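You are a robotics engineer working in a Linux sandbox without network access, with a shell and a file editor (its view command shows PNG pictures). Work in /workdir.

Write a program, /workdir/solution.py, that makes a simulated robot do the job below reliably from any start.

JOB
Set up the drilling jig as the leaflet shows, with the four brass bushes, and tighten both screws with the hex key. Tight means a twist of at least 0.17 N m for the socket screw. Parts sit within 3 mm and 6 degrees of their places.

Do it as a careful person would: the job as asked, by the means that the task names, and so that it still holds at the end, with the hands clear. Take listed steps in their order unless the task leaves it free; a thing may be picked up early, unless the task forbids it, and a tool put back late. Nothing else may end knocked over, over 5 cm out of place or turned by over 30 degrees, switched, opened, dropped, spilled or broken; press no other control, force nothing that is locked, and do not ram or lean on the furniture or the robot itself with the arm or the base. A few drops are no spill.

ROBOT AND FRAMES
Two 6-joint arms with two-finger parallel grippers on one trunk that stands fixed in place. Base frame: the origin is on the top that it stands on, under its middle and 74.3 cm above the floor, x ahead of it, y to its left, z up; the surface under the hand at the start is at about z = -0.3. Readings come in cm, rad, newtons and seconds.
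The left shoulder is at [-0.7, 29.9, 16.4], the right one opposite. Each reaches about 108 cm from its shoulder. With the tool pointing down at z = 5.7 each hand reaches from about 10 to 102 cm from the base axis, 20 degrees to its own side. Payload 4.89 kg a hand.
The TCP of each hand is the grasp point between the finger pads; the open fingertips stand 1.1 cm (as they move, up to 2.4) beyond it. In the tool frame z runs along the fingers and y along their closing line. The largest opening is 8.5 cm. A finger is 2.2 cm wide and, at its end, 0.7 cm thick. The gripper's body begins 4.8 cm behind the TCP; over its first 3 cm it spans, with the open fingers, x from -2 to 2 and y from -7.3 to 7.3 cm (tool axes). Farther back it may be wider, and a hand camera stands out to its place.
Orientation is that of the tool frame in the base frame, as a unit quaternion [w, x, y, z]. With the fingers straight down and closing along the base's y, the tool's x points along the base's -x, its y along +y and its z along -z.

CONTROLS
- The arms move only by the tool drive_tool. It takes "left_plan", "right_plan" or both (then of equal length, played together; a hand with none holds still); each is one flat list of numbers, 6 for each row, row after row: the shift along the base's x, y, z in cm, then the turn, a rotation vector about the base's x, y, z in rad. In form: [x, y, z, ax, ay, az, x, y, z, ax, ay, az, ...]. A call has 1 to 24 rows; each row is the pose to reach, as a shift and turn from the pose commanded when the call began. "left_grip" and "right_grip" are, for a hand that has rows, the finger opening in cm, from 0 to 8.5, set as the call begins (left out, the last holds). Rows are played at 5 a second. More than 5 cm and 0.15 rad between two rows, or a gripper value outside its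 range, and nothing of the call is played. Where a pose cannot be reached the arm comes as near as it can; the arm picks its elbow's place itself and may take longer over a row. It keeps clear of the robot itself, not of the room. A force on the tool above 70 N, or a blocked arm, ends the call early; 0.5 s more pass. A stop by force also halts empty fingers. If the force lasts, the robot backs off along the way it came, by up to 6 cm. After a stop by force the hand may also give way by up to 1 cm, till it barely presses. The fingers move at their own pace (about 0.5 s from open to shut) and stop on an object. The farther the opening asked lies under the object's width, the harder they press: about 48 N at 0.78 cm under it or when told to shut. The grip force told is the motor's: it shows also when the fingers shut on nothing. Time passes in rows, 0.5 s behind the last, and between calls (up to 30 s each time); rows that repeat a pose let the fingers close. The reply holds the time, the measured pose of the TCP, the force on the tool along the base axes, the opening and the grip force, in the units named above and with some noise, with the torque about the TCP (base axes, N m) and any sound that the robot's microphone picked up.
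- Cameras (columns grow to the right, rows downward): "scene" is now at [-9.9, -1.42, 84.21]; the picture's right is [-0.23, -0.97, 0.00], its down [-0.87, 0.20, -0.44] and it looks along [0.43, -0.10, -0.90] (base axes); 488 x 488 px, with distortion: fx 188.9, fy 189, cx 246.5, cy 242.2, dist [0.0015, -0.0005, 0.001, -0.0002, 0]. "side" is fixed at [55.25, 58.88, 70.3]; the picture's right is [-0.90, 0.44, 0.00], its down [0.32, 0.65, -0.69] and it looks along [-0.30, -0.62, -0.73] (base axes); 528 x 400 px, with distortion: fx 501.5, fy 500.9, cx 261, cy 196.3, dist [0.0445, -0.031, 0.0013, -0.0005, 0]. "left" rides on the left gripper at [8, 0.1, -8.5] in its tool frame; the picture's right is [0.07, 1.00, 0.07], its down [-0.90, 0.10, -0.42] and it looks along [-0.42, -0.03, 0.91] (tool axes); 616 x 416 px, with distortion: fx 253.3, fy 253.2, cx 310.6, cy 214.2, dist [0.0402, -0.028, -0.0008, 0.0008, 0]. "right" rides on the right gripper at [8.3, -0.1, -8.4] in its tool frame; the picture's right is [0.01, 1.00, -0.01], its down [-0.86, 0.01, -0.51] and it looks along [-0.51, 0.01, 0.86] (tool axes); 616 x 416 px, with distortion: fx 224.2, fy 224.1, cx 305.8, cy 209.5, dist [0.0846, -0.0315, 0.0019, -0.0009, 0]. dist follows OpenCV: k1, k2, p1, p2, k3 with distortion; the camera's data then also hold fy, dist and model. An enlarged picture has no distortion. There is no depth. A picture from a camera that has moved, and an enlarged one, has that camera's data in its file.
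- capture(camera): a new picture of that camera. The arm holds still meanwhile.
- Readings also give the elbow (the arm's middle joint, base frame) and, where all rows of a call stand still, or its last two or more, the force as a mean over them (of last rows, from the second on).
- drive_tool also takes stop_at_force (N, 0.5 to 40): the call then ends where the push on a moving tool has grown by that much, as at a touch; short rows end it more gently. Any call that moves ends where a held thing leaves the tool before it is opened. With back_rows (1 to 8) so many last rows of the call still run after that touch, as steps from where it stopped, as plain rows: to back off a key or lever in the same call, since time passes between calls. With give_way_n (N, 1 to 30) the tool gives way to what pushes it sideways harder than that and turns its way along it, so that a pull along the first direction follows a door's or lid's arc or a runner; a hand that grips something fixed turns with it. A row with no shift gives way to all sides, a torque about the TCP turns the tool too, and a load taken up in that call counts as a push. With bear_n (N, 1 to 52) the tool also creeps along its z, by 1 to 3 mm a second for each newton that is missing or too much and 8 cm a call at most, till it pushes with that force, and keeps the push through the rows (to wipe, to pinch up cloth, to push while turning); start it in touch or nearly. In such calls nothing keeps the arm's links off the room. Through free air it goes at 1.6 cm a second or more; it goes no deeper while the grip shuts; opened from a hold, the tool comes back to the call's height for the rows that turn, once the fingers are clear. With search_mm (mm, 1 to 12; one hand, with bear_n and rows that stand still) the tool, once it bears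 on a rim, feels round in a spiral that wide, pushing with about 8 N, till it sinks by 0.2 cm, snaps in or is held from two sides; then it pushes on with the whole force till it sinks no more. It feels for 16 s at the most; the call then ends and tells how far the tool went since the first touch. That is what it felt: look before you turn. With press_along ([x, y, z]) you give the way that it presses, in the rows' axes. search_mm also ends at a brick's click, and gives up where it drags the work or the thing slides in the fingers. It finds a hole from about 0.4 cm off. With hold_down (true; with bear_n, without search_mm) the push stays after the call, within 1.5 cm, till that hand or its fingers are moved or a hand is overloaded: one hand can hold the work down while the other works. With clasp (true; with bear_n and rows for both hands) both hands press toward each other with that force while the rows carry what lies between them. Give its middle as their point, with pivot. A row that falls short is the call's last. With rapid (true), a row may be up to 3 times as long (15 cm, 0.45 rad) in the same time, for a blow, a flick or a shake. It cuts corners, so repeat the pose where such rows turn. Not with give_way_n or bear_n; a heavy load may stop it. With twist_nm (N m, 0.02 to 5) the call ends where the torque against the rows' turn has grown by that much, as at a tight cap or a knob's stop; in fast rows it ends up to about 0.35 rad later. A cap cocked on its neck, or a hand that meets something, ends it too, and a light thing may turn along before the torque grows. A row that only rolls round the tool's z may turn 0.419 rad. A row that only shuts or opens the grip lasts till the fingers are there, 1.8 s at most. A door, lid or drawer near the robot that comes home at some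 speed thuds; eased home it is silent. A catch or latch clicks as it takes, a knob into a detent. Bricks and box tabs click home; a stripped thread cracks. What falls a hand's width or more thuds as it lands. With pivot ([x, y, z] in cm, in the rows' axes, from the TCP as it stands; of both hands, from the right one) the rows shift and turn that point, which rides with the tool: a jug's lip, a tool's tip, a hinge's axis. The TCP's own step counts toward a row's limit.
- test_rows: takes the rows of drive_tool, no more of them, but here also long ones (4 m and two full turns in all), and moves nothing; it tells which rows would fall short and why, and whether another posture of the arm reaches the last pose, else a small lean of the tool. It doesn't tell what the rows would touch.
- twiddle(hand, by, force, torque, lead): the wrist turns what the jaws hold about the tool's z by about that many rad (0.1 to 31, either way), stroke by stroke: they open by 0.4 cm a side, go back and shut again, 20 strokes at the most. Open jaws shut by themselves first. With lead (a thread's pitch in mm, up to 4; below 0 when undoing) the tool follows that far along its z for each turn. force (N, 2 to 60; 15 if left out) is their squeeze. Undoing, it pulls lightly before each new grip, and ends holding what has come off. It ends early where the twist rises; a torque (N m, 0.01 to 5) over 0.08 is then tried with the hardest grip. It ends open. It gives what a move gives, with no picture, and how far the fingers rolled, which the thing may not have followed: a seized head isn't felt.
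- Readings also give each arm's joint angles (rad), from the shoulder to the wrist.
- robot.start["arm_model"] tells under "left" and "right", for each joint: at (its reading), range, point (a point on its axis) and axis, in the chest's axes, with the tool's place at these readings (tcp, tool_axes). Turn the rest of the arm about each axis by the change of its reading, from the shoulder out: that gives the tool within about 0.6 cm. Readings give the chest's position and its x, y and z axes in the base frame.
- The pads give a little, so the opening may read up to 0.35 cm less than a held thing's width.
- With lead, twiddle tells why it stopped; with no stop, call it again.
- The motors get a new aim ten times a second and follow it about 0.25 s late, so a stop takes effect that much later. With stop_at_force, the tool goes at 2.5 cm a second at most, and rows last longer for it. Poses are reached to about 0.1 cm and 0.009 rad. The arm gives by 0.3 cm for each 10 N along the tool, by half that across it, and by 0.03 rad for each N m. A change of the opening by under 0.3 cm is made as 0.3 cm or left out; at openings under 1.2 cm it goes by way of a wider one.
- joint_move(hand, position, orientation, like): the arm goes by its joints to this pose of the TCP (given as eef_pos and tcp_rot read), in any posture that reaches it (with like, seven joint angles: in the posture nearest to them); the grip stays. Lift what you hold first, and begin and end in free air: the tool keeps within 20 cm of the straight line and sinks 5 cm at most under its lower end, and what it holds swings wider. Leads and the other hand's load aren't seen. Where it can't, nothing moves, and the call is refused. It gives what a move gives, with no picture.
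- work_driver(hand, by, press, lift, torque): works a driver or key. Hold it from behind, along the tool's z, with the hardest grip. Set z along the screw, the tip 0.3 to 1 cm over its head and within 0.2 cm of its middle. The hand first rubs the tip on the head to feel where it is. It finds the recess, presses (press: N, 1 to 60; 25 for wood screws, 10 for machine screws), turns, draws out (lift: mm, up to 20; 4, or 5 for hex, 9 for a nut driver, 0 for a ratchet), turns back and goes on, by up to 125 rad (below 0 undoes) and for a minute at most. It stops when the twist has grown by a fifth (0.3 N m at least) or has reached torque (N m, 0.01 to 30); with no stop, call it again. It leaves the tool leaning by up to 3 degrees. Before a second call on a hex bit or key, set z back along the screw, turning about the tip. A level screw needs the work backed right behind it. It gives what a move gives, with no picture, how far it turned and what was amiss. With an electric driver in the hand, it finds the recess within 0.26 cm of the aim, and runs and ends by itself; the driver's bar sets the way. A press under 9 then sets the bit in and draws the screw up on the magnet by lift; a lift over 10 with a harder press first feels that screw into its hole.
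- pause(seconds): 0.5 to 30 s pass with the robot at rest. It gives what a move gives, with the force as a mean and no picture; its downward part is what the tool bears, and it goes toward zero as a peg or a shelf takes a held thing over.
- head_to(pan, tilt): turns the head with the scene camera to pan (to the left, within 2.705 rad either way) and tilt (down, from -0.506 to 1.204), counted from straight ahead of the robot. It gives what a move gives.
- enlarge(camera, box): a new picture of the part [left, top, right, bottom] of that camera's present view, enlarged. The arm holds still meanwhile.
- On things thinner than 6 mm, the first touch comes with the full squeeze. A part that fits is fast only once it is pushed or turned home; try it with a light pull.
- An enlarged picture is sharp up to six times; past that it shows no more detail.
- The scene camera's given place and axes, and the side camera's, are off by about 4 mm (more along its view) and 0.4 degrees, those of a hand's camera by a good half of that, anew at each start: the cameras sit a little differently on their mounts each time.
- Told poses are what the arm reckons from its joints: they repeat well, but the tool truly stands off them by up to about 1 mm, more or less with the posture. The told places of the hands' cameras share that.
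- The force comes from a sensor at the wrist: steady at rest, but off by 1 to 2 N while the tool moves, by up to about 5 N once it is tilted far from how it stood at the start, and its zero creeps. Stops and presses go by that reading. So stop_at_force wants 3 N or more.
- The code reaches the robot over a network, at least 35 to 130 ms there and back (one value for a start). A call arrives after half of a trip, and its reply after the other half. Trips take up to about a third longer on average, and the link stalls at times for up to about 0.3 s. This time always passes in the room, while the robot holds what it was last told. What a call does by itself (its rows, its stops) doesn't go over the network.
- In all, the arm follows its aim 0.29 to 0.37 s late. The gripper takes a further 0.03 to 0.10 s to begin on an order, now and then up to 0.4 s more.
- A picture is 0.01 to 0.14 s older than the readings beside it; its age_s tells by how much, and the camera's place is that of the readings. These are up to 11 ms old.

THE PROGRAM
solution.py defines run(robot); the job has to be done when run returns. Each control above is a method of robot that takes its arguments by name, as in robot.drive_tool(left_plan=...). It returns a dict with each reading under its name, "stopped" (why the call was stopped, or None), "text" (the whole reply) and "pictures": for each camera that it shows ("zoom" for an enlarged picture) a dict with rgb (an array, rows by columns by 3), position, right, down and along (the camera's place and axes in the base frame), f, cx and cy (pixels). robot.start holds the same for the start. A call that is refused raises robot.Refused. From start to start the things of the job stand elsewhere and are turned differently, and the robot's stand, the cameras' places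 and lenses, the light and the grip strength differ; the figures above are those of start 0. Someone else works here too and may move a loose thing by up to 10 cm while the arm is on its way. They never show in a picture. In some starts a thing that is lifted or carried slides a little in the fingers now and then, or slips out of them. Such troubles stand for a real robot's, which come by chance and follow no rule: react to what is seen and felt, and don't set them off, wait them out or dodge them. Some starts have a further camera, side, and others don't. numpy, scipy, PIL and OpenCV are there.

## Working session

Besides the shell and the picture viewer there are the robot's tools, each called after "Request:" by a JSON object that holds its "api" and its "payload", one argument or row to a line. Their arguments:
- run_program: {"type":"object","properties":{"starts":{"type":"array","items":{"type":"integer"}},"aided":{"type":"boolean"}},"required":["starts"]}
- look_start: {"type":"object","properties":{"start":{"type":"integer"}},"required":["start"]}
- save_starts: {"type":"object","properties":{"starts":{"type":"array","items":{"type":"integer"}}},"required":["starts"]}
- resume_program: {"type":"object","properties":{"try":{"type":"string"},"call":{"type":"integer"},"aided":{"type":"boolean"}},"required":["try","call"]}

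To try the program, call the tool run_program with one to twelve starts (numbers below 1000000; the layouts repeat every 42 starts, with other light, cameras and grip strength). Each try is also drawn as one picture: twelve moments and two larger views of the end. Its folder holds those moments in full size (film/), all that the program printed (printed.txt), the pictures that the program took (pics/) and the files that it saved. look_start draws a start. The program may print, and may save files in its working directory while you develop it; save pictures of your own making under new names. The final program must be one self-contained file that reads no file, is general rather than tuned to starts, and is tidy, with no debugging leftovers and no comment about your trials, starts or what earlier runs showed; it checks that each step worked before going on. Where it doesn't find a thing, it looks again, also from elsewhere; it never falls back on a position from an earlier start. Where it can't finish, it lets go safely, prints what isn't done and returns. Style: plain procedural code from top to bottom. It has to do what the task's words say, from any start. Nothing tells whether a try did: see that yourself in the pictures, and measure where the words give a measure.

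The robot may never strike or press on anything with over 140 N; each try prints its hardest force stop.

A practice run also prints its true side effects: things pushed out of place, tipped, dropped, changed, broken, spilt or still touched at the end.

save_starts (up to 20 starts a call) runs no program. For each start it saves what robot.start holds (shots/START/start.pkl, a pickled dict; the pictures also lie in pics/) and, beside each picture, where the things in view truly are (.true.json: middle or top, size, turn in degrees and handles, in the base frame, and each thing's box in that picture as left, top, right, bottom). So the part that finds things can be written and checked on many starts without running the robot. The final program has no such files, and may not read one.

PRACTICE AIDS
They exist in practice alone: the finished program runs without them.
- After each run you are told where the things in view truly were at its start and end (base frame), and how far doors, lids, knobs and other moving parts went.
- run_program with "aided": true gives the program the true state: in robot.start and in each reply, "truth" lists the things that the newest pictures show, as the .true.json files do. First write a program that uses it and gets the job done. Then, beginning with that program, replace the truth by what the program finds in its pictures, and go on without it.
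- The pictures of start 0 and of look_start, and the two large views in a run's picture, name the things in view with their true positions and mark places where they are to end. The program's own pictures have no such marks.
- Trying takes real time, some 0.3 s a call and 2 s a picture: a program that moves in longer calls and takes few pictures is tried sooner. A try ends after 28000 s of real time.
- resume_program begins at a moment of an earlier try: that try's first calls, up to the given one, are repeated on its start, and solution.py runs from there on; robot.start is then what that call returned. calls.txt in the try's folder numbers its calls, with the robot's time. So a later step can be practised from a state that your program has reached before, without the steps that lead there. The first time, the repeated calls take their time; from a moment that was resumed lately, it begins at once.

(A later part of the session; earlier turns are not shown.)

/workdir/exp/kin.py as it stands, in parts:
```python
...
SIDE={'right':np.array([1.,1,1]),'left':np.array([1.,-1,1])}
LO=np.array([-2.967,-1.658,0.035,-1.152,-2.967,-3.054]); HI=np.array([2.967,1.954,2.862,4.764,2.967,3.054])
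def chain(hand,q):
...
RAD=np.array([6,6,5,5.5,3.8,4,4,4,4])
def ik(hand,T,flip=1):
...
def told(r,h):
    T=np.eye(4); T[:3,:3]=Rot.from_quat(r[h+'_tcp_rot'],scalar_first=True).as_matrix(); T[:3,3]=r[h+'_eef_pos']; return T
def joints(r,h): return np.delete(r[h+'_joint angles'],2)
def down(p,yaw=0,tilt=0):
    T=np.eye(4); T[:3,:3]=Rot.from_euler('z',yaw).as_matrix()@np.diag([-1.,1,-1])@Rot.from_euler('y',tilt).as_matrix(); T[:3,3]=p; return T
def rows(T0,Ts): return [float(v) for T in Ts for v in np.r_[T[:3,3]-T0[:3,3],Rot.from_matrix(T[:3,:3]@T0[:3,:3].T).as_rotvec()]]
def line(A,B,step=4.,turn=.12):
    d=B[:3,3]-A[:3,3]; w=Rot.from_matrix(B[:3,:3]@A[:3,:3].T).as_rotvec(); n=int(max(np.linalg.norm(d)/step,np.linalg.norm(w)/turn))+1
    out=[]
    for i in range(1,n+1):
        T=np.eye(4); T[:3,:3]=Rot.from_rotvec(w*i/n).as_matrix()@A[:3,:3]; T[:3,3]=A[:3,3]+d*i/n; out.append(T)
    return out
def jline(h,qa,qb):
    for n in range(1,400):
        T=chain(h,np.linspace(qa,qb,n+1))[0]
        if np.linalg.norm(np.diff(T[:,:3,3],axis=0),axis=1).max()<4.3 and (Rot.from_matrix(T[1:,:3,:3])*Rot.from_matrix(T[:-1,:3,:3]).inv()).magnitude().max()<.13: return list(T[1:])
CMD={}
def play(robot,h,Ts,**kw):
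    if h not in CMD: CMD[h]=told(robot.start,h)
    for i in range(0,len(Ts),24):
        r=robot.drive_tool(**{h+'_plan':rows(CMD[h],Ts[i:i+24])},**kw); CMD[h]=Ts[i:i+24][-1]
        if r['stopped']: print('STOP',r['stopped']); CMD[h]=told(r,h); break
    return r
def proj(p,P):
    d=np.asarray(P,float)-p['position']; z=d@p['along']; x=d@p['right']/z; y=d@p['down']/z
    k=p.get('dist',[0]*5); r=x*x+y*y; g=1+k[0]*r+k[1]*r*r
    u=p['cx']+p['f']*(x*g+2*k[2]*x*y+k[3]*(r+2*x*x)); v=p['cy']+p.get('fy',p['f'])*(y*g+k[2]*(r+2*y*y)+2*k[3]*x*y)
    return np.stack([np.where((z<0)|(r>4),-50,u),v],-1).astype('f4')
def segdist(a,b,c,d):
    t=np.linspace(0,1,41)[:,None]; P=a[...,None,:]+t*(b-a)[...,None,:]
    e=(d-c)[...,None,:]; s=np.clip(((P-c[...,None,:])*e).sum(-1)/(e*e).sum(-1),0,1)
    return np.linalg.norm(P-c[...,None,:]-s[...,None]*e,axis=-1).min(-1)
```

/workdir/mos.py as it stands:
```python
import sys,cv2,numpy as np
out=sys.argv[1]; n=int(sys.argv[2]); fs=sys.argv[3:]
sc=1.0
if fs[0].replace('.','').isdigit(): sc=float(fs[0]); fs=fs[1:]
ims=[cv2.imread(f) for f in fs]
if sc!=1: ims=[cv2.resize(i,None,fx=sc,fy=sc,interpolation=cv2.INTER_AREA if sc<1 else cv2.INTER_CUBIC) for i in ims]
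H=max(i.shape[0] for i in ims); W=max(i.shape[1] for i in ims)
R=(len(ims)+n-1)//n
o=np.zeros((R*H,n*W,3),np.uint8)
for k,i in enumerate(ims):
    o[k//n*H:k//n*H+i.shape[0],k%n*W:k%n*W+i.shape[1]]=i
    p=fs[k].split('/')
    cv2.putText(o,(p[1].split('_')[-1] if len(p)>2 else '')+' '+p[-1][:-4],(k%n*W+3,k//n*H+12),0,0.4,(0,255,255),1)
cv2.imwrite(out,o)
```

```bash
cd /workdir; cat > exp/e1.py <<'E'
PARK=np.array([1.57,0,.5,.5,.8,0])
def show(tag,r,h,T):
    M=told(r,h); print(tag,r['t'],(M[:3,3]-T[:3,3]).round(2),Rot.from_matrix(M[:3,:3]@T[:3,:3].T).as_rotvec().round(3),r[h+'_contact_force'],r['stopped'])
def jm(robot,h,q,like=True):
    T=chain(h,q)[0][0]; t=time.time()
    try: r=robot.joint_move(hand=h,position=T[:3,3].tolist(),orientation=Rot.from_matrix(T[:3,:3]).as_quat(scalar_first=True).tolist(),like=np.insert(q,2,0).tolist())
    except robot.Refused as e: print('refused',e); return
    CMD[h]=T; show('jm %.1f'%(time.time()-t),r,h,T); print(joints(r,h)); return r
def run(robot):
    np.set_printoptions(suppress=True,precision=3)
    for h in SIDE:
        q=joints(robot.start,h); m=q.copy(); m[2]=.7-q[1]; m[3]=.7
        r=play(robot,h,jline(h,q,m)+jline(h,m,PARK)); show('park',r,h,CMD[h]); print(joints(r,h))
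    robot.capture(camera='scene')
    h='right'
    for p,yaw in (([30,-10,30],0),([30,-10,12],0),([32,-12,12],1),([32.1,-12,12],1),([32,-12,12],1)):
        T=down(p,yaw); r=play(robot,h,jline(h,joints(r,h),ik(h,T)[0])); show('move',r,h,T)
        for k in range(2): show('   pause',robot.pause(seconds=.5),h,T)
    T=down([30,-15,15],0); r=play(robot,h,line(CMD[h],T)+[T]*2); show('move+2',r,h,T)
    r=jm(robot,h,ik(h,down([25,-10,30],.5))[0]); show('   pause',robot.pause(seconds=.5),h,CMD[h]); print(r['text'][:60], r['text'][-200:])
    qa=ik(h,down([20,-85,16],-1.57))[0]; qb=ik(h,down([20,-85,14],0),-1)[0]; print(qa,qb)
    jm(robot,h,ik(h,down([40,-50,40],-.5))[0]);jm(robot,h,ik(h,down([20,-85,40],-1.5))[0]); jm(robot,h,qa); jm(robot,h,qb); robot.capture(camera='scene')
    T=down([20,-87,12],0); r=play(robot,h,line(CMD[h],T)+[T]*2); show('move+2',r,h,T); print(joints(r,h))
    jm(robot,h,qa); jm(robot,h,ik(h,down([20,-85,40],-1.5))[0])
    q0=ik(h,down([45,-40,40],0))[0]; r=jm(robot,h,q0)
    rng=np.random.default_rng(0); out=[]; t=time.time()
    while len(out)<700 and time.time()-t<1200:
        k=len(out)%7
        yaw=rng.uniform(-3.14,3.14); tilt=rng.choice([0,rng.uniform(-.7,.9)])
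        if k<3: c=np.array([6.,-42]); a=rng.uniform(-1.2,1.5); ra,rb=42,10; z=rng.uniform(0,22)
        elif k<5: c=np.array([0.,0]); a=rng.uniform(-2,1.3); ra,rb=26,2; z=rng.choice([rng.uniform(0,8),rng.uniform(0,50)])
        else: c=np.array([6.,42]); a=rng.uniform(-1.4,-.3); ra,rb=32,8; z=rng.uniform(0,15)
        Ts=np.array([down([*(c+x*np.array([np.cos(a),np.sin(a)])),z],yaw,tilt) for x in np.linspace(ra,rb,20)])
        Q=ik(h,Ts); ok=np.all((Q>LO)&(Q<HI),1); ok[1:]&=np.abs(np.diff(Q,axis=0)).max(1)<1
        n=int(np.argmin(np.r_[ok,False]))
        if n<10: continue
        Ts=np.array([down(p,yaw,tilt) for p in np.linspace(Ts[0,:3,3],Ts[n-1,:3,3],20)])
        Q=np.r_[np.linspace(q0,Q[0],6)[1:5],ik(h,Ts)]
        try: x=robot.test_rows(right_plan=rows(CMD[h],chain(h,Q)[0]))['text']
        except robot.Refused as e: x='refused '+str(e)
        out.append((k,Q,x))
    pickle.dump(out,open('probe.pkl','wb')); print(len(out),time.time()-t)
E
cat exp/kin.py exp/e1.py > solution.py
```

```text
(no output)
```

Request:
{"api": "run_program", "payload": {
  "starts": [2]
}}

```text
start 2: the program crashed; ended at 14 s after 5 calls; force stops 0; side effects: none; picture: runs/007_start2/film.png
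truly, at the start (base frame, cm): jig fence middle [34.3, -18.4, 0.4], turned -96.0 degrees; side stop middle [18.2, -29.1, 0.5], turned -150.0 degrees; bush plate middle [19.7, -7.7, 0.3], turned 16.0 degrees; brass bush middle [13.3, -65.1, 4.0], turned 1.0 degrees; brass bush middle [13.0, -69.3, 4.0], turned -48.0 degrees; brass bush middle [12.7, -73.6, 4.0], turned 49.0 degrees; brass bush middle [12.4, -77.8, 4.0], turned -102.0 degrees; socket screw middle [21.7, -40.0, 0.2], turned -147.0 degrees; socket screw middle [44.8, -56.8, 0.2], turned 109.0 degrees; hex key middle [25.3, -69.2, 6.0], turned -94.0 degrees; black bush middle [18.3, -69.7, 4.0], turned -94.0 degrees; bush holder middle [18.7, -71.9, 1.8], turned -94.0 degrees; black bush middle [18.6, -65.5, 4.0], turned -94.0 degrees; cabinet leg middle [32.3, 14.0, 5.0], turned -88.0 degrees; cabinet leg middle [23.8, 13.7, 5.0], turned -88.0 degrees; cabinet leg middle [32.0, 22.5, 5.0], turned -88.0 degrees
truly, at the end (base frame, cm): jig fence middle [34.3, -18.4, 0.4], turned -96.0 degrees; side stop middle [18.2, -29.1, 0.5], turned -150.0 degrees; bush plate middle [19.7, -7.7, 0.3], turned 16.0 degrees; brass bush middle [13.3, -65.1, 4.0], turned 1.0 degrees; brass bush middle [13.0, -69.3, 4.0], turned -48.0 degrees; brass bush middle [12.7, -73.6, 4.0], turned 49.0 degrees; brass bush middle [12.4, -77.8, 4.0], turned -102.0 degrees; socket screw middle [21.7, -40.0, 0.2], turned -147.0 degrees; socket screw middle [44.8, -56.8, 0.2], turned 109.0 degrees
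park 9.5 [12.39  7.33 -1.65] [ 0.101 -0.099 -0.207] [0.9, -1.4, 0.7] None
[ 1.234 -0.028  0.545  0.517  0.881 -0.175]
park 13.8 [14.86 -9.07 -4.86] [ 0.163 -0.225  0.457] [2.4, -0.7, 0.9] None
[1.283 0.023 0.543 0.565 1.045 0.215]
Traceback (most recent call last):
  File "solution.py", line 80, in run
    T=down(p,yaw); r=play(robot,h,jline(h,joints(r,h),ik(h,T)[0])); show('move',r,h,T)
                     ~~~~^^^^^^^^^^^^^^^^^^^^^^^^^^^^^^^^^^^^^^^^^
  File "solution.py", line 52, in play
    r=robot.drive_tool(**{h+'_plan':rows(CMD[h],Ts[i:i+24])},**kw); CMD[h]=Ts[i:i+24][-1]
Refused: row 1 steps farther than a row can; nothing moved
```

```bash
cd /workdir; python3 - <<'E'
s=open('exp/e1.py').read()
s=s.replace("PARK=np.array([1.57,0,.5,.5,.8,0])","PARK=np.array([1.0,0,.5,.5,1.2,0])")
s=s.replace("    robot.capture(camera='scene')\n    h='right'\n","""    robot.capture(camera='scene')
    h='right'
    for q in ([1.57,0,.5,.5,.8,0],[1.57,0,.5,3.5,1.57,0],[1.57,0,.3,2,2.5,0],[1.57,0,.7,3.7,1.57,0]):
        print(q,robot.test_rows(right_plan=rows(CMD[h],chain(h,np.linspace(PARK,q,21)[1:])[0]))['text'])
""")
open('exp/e1.py','w').write(s)
E
cat exp/kin.py exp/e1.py > solution.py
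```

```text
(no output)
```

Request:
{"api": "run_program", "payload": {
  "starts": [2]
}}

```text
start 2: the program ran to its end; ended at 118 s after 735 calls; force stops 0; side effects: jig key was pushed out of place; picture: runs/008_start2/film.png
truly, at the start (base frame, cm): jig fence middle [34.3, -18.4, 0.4], turned -96.0 degrees; side stop middle [18.2, -29.1, 0.5], turned -150.0 degrees; bush plate middle [19.7, -7.7, 0.3], turned 16.0 degrees; brass bush middle [13.3, -65.1, 4.0], turned 1.0 degrees; brass bush middle [13.0, -69.3, 4.0], turned -48.0 degrees; brass bush middle [12.7, -73.6, 4.0], turned 49.0 degrees; brass bush middle [12.4, -77.8, 4.0], turned -102.0 degrees; socket screw middle [21.7, -40.0, 0.2], turned -147.0 degrees; socket screw middle [44.8, -56.8, 0.2], turned 109.0 degrees; hex key middle [25.3, -69.2, 6.0], turned -94.0 degrees; black bush middle [18.3, -69.7, 4.0], turned -94.0 degrees; bush holder middle [18.7, -71.9, 1.8], turned -94.0 degrees; black bush middle [18.6, -65.5, 4.0], turned -94.0 degrees; cabinet leg middle [32.3, 14.0, 5.0], turned -88.0 degrees; cabinet leg middle [23.8, 13.7, 5.0], turned -88.0 degrees; cabinet leg middle [32.0, 22.5, 5.0], turned -88.0 degrees
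truly, at the end (base frame, cm): jig fence middle [34.3, -18.4, 0.4], turned -96.0 degrees; side stop middle [18.2, -29.1, 0.5], turned -150.0 degrees; bush plate middle [19.7, -7.7, 0.3], turned 16.0 degrees; brass bush middle [13.3, -65.1, 4.0], turned 1.0 degrees; brass bush middle [13.0, -69.3, 4.0], turned -48.0 degrees; brass bush middle [12.7, -73.6, 4.0], turned 49.0 degrees; brass bush middle [12.4, -77.8, 4.0], turned -102.0 degrees; socket screw middle [21.7, -40.0, 0.2], turned -147.0 degrees; socket screw middle [44.8, -56.8, 0.2], turned 109.0 degrees; leaflet middle [57.7, -43.6, 12.7], turned -90.0 degrees
0.0 [-0.01 -0.01 -0.01] [ 0.    -0.002  0.004] [0.5, -0.3, 1.2] None
   pause 21.1 [-0.01 -0.01  0.02] [ 0.    -0.002  0.004] [0.7, -0.5, 0.7] None
   pause 22.2 [-0.01 -0.01  0.02] [ 0.    -0.002  0.004] [0.3, -0.5, 0.8] None
move 24.5 [0.01 0.01 0.03] [ 0.002 -0.004 -0.001] [0.6, 0.4, 0.4] None
   pause 25.6 [0.01 0.01 0.03] [ 0.002 -0.004 -0.003] [0.6, 0.1, 0.4] None
   pause 26.6 [0.01 0.01 0.03] [ 0.002 -0.004 -0.003] [0.7, 0.2, 0.4] None
move 27.5 [0.05 0.   0.01] [ 0.002 -0.004 -0.003] [0.4, 0.3, 0.1] None
   pause 28.6 [0.03 0.   0.01] [ 0.002 -0.004 -0.003] [0.5, 0.2, 0.4] None
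   pause 29.7 [0.03 0.   0.01] [ 0.002 -0.004 -0.003] [0.4, 0.1, 0.4] None
move 30.6 [-0.01  0.01  0.01] [ 0.002 -0.004 -0.003] [0.3, -0.3, 0.9] None
   pause 31.7 [-0.01  0.02  0.01] [ 0.002 -0.004 -0.003] [0.4, 0.0, 1.0] None
   pause 32.8 [-0.01  0.02  0.01] [ 0.002 -0.004 -0.003] [0.4, -0.2, 0.9] None
move+2 35.7 [ 0.02 -0.04  0.05] [ 0.002 -0.004  0.   ] [0.3, 0.4, 0.0] None
jm 1.0 37.0 [-0.06  0.03 -0.04] [ 0.    -0.002  0.001] [0.7, 0.2, 0.0] None
[ 0.67  -0.347  1.974  1.63   1.573  0.168]
   pause 38.1 [-0.04  0.03 -0.04] [-0.     0.     0.001] [0.5, 0.2, 0.0] None
t: 37.0
left_eef_pos: [2.88, 5.8, 70.7]
left_tcp_rot: [-0.08 347, 0.0, 1.974, 1.63, 1.573, 0.168]
right_elbow: [-5.78, -50.4, 56.41]
chest position: [-0.0, 0.0, 16.4]
chest axes: [[1.0, 0.0, 0.0], [0.0, 1.0, 0.0], [0.0, 0.0, 1.0]]
head pan, tilt: [-0.81, 0.993]
[-1.557 -0.03   2.097  2.068  1.571  0.013] [-1.557  0.432  1.582 -1.128 -1.571  1.585]
jm 1.3 40.5 [-0.01  0.    0.02] [ 0.003 -0.003 -0.001] [0.6, 0.2, 0.4] None
[-0.628 -0.387  1.74   1.353  1.566 -0.127]
jm 1.4 43.3 [ 0.04  0.   -0.02] [0.003 0.    0.001] [0.1, -0.2, 0.1] None
[-1.557 -0.131  1.559  1.426  1.571 -0.058]
jm 1.4 45.8 [-0.03 -0.01  0.02] [-0.     0.    -0.001] [0.0, -0.4, 1.2] None
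[-1.557 -0.03   2.098  2.068  1.571  0.014]
jm 2.3 50.6 [0.02 0.02 0.03] [ 0.002 -0.002  0.002] [1.0, -0.5, 0.7] None
[-1.557  0.431  1.581 -1.129 -1.569  1.583]
move+2 52.0 [ 0.02 -0.02 -0.02] [0.004 0.    0.002] [0.7, 0.2, -0.2] None
[-1.557  0.496  1.539 -1.108 -1.571  1.583]
jm 2.5 56.5 [ 0.04  0.02 -0.05] [0.001 0.001 0.002] [0.6, -0.5, -0.5] None
[-1.555 -0.028  2.096  2.066  1.573  0.016]
jm 1.0 58.1 [0.01 0.02 0.01] [-0.001  0.001  0.001] [-0.1, -0.3, -0.1] None
[-1.555 -0.133  1.557  1.426  1.573 -0.058]
jm 1.2 60.5 [0.02 0.03 0.07] [-0.006  0.002  0.004] [1.1, -0.6, 0.7] None
[-0.295 -0.283  1.672  1.389  1.576 -0.298]
700 109.26161599159241
```

```bash
cd /workdir; head -16 runs/008_start2/printed.txt | cut -c1-250; ls runs/008_start2 runs/008_start2/pics/*.png runs/008_start2/film; cat > t.py <<'E'
exec(open('exp/kin.py').read())
import re,collections
np.set_printoptions(suppress=True,precision=1,linewidth=200)
D=pickle.load(open('runs/008_start2/probe.pkl','rb'))
cnt=collections.Counter()
for k,Q,x in D:
    m=re.search(r'\(row (\d+): ([^;]*);',x); cnt[(min(k//3+ (k>4),2) if k!=6 else 2,m.group(2) if m else x[:40])]+=1
for c in sorted(cnt): print(c,cnt[c])
E
python3 t.py; python3 mos.py pics/a.png 2 runs/008_start2/pics/0[0-9][1-9]_scene.png
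```

```text
park 8.3 [-0.02  0.03 -0.03] [ 0.001 -0.005  0.   ] [1.0, -0.8, 0.1] None
[ 1.004 -0.003  0.506  0.508  1.203  0.003]
park 12.5 [-0.05  0.02 -0.03] [-0.003 -0.004 -0.003] [0.8, 0.1, 0.2] None
[ 1.004 -0.005  0.508  0.508  1.203 -0.002]
[1.57, 0, 0.5, 0.5, 0.8, 0] right hand would fall short: row 12, 13, 14, 15, 16, 17, 18, 19, 20 (row 12: the arm would meet the robot's body; short by 0.4 cm and 0.0 rad; no clear posture reaches the last pose from here; it does with the tool turned 
[1.57, 0, 0.5, 3.5, 1.57, 0] right hand would fall short: row 7, 8, 9, 10, 11, 12, 13, 14, 15, 16, 17, 18, 19, 20 (row 7: the arm would meet the other arm; short by 2.0 cm and 0.087 rad; another posture of the arm reaches the last pose)
[1.57, 0, 0.3, 2, 2.5, 0] every row is in reach
[1.57, 0, 0.7, 3.7, 1.57, 0] right hand would fall short: row 7, 8, 9, 10, 11, 12, 13, 14, 15, 16, 17, 18, 19, 20 (row 7: the arm would meet the other arm; short by 2.0 cm and 0.087 rad; another posture of the arm reaches the last pose)
move 16.2 [-0.03  0.02  0.01] [ 0.002 -0.002  0.002] [0.7, -0.1, 0.9] None
   pause 17.2 [-0.04  0.02  0.01] [ 0.    -0.002  0.004] [0.4, 0.1, 1.1] None
   pause 18.3 [-0.04  0.02  0.01] [ 0.    -0.002  0.004] [0.4, 0.0, 0.8] None
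move 20.0 [-0.01 -0.01 -0.01] [ 0.    -0.002  0.004] [0.5, -0.3, 1.2] None
   pause 21.1 [-0.01 -0.01  0.02] [ 0.    -0.002  0.004] [0.7, -0.5, 0.7] None
   pause 22.2 [-0.01 -0.01  0.02] [ 0.    -0.002  0.004] [0.3, -0.5, 0.8] None
move 24.5 [0.01 0.01 0.03] [ 0.002 -0.004 -0.001] [0.6, 0.4, 0.4] None
   pause 25.6 [0.01 0.01 0.03] [ 0.002 -0.004 -0.003] [0.6, 0.1, 0.4] None
runs/008_start2/pics/000_left.png
runs/008_start2/pics/000_right.png
runs/008_start2/pics/000_scene.png
runs/008_start2/pics/000_side.png
runs/008_start2/pics/006_scene.png
runs/008_start2/pics/039_scene.png

runs/008_start2:
calls.txt
film
film.png
pics
printed.txt
probe.pkl
solution.py

runs/008_start2/film:
00_0s.png
01_12s.png
02_18s.png
03_30s.png
04_43s.png
05_51s.png
06_67s.png
07_77s.png
08_87s.png
09_97s.png
10_108s.png
11_118s.png
(0, 'every row is in reach') 13
(0, 'joint 6 at its end (1 is at the shoulder)') 14
(0, "the arm would meet the robot's body") 273
(1, 'every row is in reach') 27
(1, 'joint 6 at its end (1 is at the shoulder)') 36
(1, 'the arm would meet the other arm') 12
(1, "the arm would meet the robot's body") 125
(2, 'every row is in reach') 1
(2, 'joint 6 at its end (1 is at the shoulder)') 29
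(2, 'the arm would meet the other arm') 121
(2, "the arm would meet the robot's body") 49
```

View /workdir/pics/a.png

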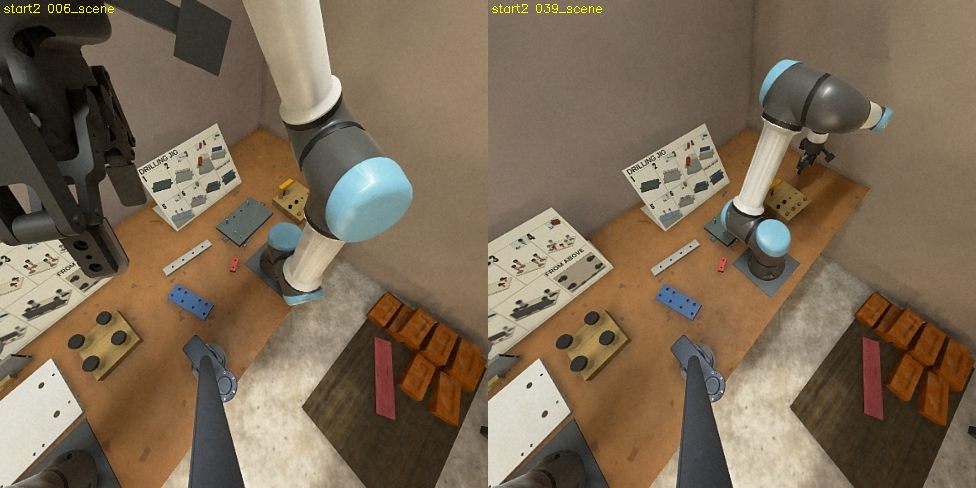

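```bash
cd /workdir; cat > t.py <<'E'
exec(open('exp/kin.py').read())
import re,collections
np.set_printoptions(suppress=True,precision=1,linewidth=200)
D=pickle.load(open('runs/008_start2/probe.pkl','rb'))
PARK=np.array([1.0,0,.5,.5,1.2,0])
other=chain('left',PARK)[1][0]
names='col sh up el fore w1 w2 w3 body cam knA knB fA fB'.split()
def caps(q):
    T,c=chain('right',q); T=T[0]; f=lambda p:T[:3,:3]@p+T[:3,3]
    ex=[[f([8,0,-9.5]),f([8,0,-9.6])],[f([0,5.5,-7]),f([0,6,-3])],[f([0,-5.5,-7]),f([0,-6,-3])],[f([0,4.7,-2]),f([0,4.7,0.2])],[f([0,-4.7,-2]),f([0,-4.7,0.2])]]
    return T,np.r_[c[0],ex]
R=np.r_[RAD,2.5,1.8,1.8,1,1]
rows_=collections.defaultdict(list)
for k,Q,x in D:
    m=re.search(r'\(row (\d+): ([^;]*);',x)
    if not m: continue
    i=int(m.group(1))-1
    if 'joint' in m.group(2): rows_['j6'].append(abs(Q[i,5])); continue
    if i<5: continue
    res=[]
    for j in (i-1,i):
        T,c=caps(Q[j]); d={}
        for a in range(3):
            for b in range(4+(a==2),14): d['own '+names[a]+'-'+names[b]]=segdist(c[b,0],c[b,1],c[a,0],c[a,1])-R[a]-R[b]
            for b in range(3,14): d['oth '+names[a]+'-'+names[b]]=segdist(c[b,0],c[b,1],other[a,0],other[a,1])-R[a]-R[b]
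        for b in range(8,14): d['own fore-'+names[b]]=segdist(c[b,0],c[b,1],c[4,0],c[4,1])-R[4]-R[b]
        for b in range(3,14): d['mast-'+names[b]]=segdist(c[b,0],c[b,1],np.array([0,0,0.]),np.array([-13,0,80.]))-2-R[b]
        res.append(d)
    n=min(res[1],key=res[1].get); rows_[n+' '+m.group(2)[-4:]].append((res[0][n],res[1][n],*T[:3,3]))
print('j6',np.sort(rows_.pop('j6')).round(2)[:12].tolist())
for n in sorted(rows_):
    a=np.array(rows_[n]); print(n,len(a),'ok',np.percentile(a[:,0],[0,25,50]),'fail',np.percentile(a[:,1],[50,75,90,100]))
E
python3 t.py
```

```text
j6 [1.61, 1.88, 1.93, 1.95, 2.01, 2.04, 2.14, 2.15, 2.16, 2.21, 2.21, 2.21]
mast-body body 8 ok [0.4 0.7 1.5] fail [0.4 1.4 1.7 2.4]
mast-cam  arm 2 ok [1.  1.3 1.7] fail [0.8 1.1 1.2 1.3]
mast-cam body 19 ok [-1.3 -0.4  0.1] fail [-1.1  0.1  1.9  2.8]
mast-el  arm 2 ok [2.  2.4 2.8] fail [2.  2.4 2.7 2.8]
mast-el body 34 ok [0.1 0.9 2.2] fail [-0.1  1.1  2.   2.5]
mast-fA body 6 ok [1.8 2.2 3.8] fail [3.  3.7 3.7 3.7]
mast-fB body 3 ok [0.6 1.4 2.1] fail [1.2 1.6 1.9 2.1]
mast-knA  arm 3 ok [-0.4  0.4  1.2] fail [-0.1  1.6  2.6  3.3]
mast-knA body 36 ok [-0.7  0.4  2.1] fail [0.9 2.3 3.  3.5]
mast-knB body 17 ok [-0.7  0.   2.1] fail [0.9 2.  2.6 3.4]
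mast-w2 body 16 ok [0.2 0.5 1.4] fail [0.5 1.3 1.8 2. ]
mast-w3  arm 1 ok [6.3 6.3 6.3] fail [5.6 5.6 5.6 5.6]
mast-w3 body 2 ok [1.2 1.2 1.2] fail [0. 0. 0. 0.]
oth col-body  arm 19 ok [2.8 3.8 4.3] fail [3.1 3.1 3.1 3.1]
oth col-cam  arm 33 ok [0.1 0.8 1.3] fail [0.3 0.8 0.9 1.5]
oth col-cam body 7 ok [2.4 2.7 2.9] fail [1.7 2.3 3.1 3.6]
oth col-fA body 2 ok [4.2 4.3 4.4] fail [3.2 3.4 3.5 3.5]
oth col-fB  arm 1 ok [2.3 2.3 2.3] fail [1.2 1.2 1.2 1.2]
oth col-knA  arm 21 ok [1.8 2.  2.5] fail [1.3 1.6 1.8 2.4]
oth col-knA body 26 ok [1.9 3.  3.9] fail [2.7 3.2 3.6 3.9]
oth col-knB  arm 7 ok [2.  2.7 2.9] fail [1.8 1.9 2.3 2.8]
oth col-knB body 6 ok [3.2 3.4 4. ] fail [2.9 3.3 3.4 3.4]
oth col-w2  arm 1 ok [1.8 1.8 1.8] fail [0.7 0.7 0.7 0.7]
oth col-w3  arm 2 ok [1.9 1.9 1.9] fail [0.8 0.9 1.  1. ]
oth sh-body  arm 7 ok [2.3 3.1 3.8] fail [2.6 2.8 2.8 2.9]
oth sh-cam  arm 10 ok [0.5 1.6 2. ] fail [0.9 1.2 1.4 1.5]
oth sh-cam body 3 ok [3.  3.5 3.9] fail [2.7 2.9 3.  3.1]
oth sh-knA  arm 14 ok [0.7 1.9 2.4] fail [1.2 1.7 2.4 2.9]
oth sh-w2 body 1 ok [3.7 3.7 3.7] fail [2.5 2.5 2.5 2.5]
oth up-w2  arm 1 ok [2. 2. 2.] fail [0.9 0.9 0.9 0.9]
oth up-w3  arm 3 ok [0.3 0.9 1.5] fail [0.4 0.5 0.6 0.6]
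own col-fA body 1 ok [5.7 5.7 5.7] fail [4.1 4.1 4.1 4.1]
own col-knA body 3 ok [2.5 2.6 2.7] fail [1.2 1.3 1.4 1.4]
own col-knB body 3 ok [1.9 2.9 4. ] fail [2.4 2.6 2.8 2.9]
own col-w1 body 59 ok [3.6 3.9 4.2] fail [3.2 3.5 3.5 3.7]
own fore-body  arm 2 ok [8.1 8.7 9.2] fail [ 9.2  9.8 10.1 10.3]
own sh-body body 2 ok [4.3 4.3 4.4] fail [2.5 2.6 2.6 2.6]
own sh-cam body 41 ok [0.9 1.7 2.1] fail [0.4 1.1 1.4 2. ]
own sh-fA body 19 ok [1.  2.3 3.3] fail [1.3 2.1 2.5 2.5]
own sh-fB body 11 ok [2.2 2.6 2.9] fail [1.  1.8 2.2 2.6]
own sh-knA body 59 ok [1.2 2.6 3.2] fail [1.4 1.7 2.5 3.2]
own sh-knB body 30 ok [0.5 2.4 2.8] fail [1.  1.7 1.9 2.4]
own up-w2 body 14 ok [3.8 3.9 4. ] fail [3.1 3.3 3.3 3.4]
```

```bash
cd /workdir; cat > exp/park.py <<'E'
PARK=np.array([1.57,.04,.33,1.9,2.5,0])
def park(robot):
    for h in SIDE:
        q=joints(robot.start,h); m=np.array([q[0],0,.37,.37,1.571,q[5]]); m2=m.copy(); m2[0]=max(q[0],.2); m2[5]=0
        m3=PARK.copy(); m3[0]=max(m2[0],.7)
        A=told(robot.start,h); B=A.copy(); B[2,3]+=8
        r=play(robot,h,line(A,B)+line(B,chain(h,m)[0][0])+jline(h,m,m2)+jline(h,m2,m3)+jline(h,m3,PARK))
        if abs(joints(r,h)-PARK).max()>.05: print('park',h,joints(r,h))
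    return r
E
cat > exp/e2.py <<'E'
def run(robot):
    r=park(robot)
    out={'start':{k:v for k,v in robot.start.items() if k!='pictures'},'tiles':[],'wide':[],'truth':{}}
    def keep(c,key,cam):
        out[key].append(c['pictures'][cam])
        for t in c.get('truth',[]): out['truth'][(t['name'],round(t['centre'][0]/1.5),round(t['centre'][1]/1.5))]=t
        return c['pictures'][cam]
    p=keep(robot.capture(camera='scene'),'wide','scene')
    yc=(p['position']-p['along']*p['position'][2]/p['along'][2])[1]
    for x in (8,44):
        for y in yc+np.array([-54,-18,18,54]):
            uv=proj(p,[[x+a,y+b,0] for a in (-20,20) for b in (-20,20)]); c=(uv.min(0)+uv.max(0))/2; s=np.ptp(uv,axis=0).max()/2
            c=np.clip(c,s,488-s)
            keep(robot.enlarge(camera='scene',box=[int(v) for v in np.r_[c-s,c+s]]),'tiles','zoom')
    for pan,tilt in ((-.9,1.15),(.5,1.0)):
        robot.head_to(pan=pan,tilt=tilt); keep(robot.capture(camera='scene'),'wide','scene')
    pickle.dump(out,open('survey.pkl','wb'))
E
cat exp/kin.py exp/park.py exp/e2.py > solution.py
```

```text
(no output)
```

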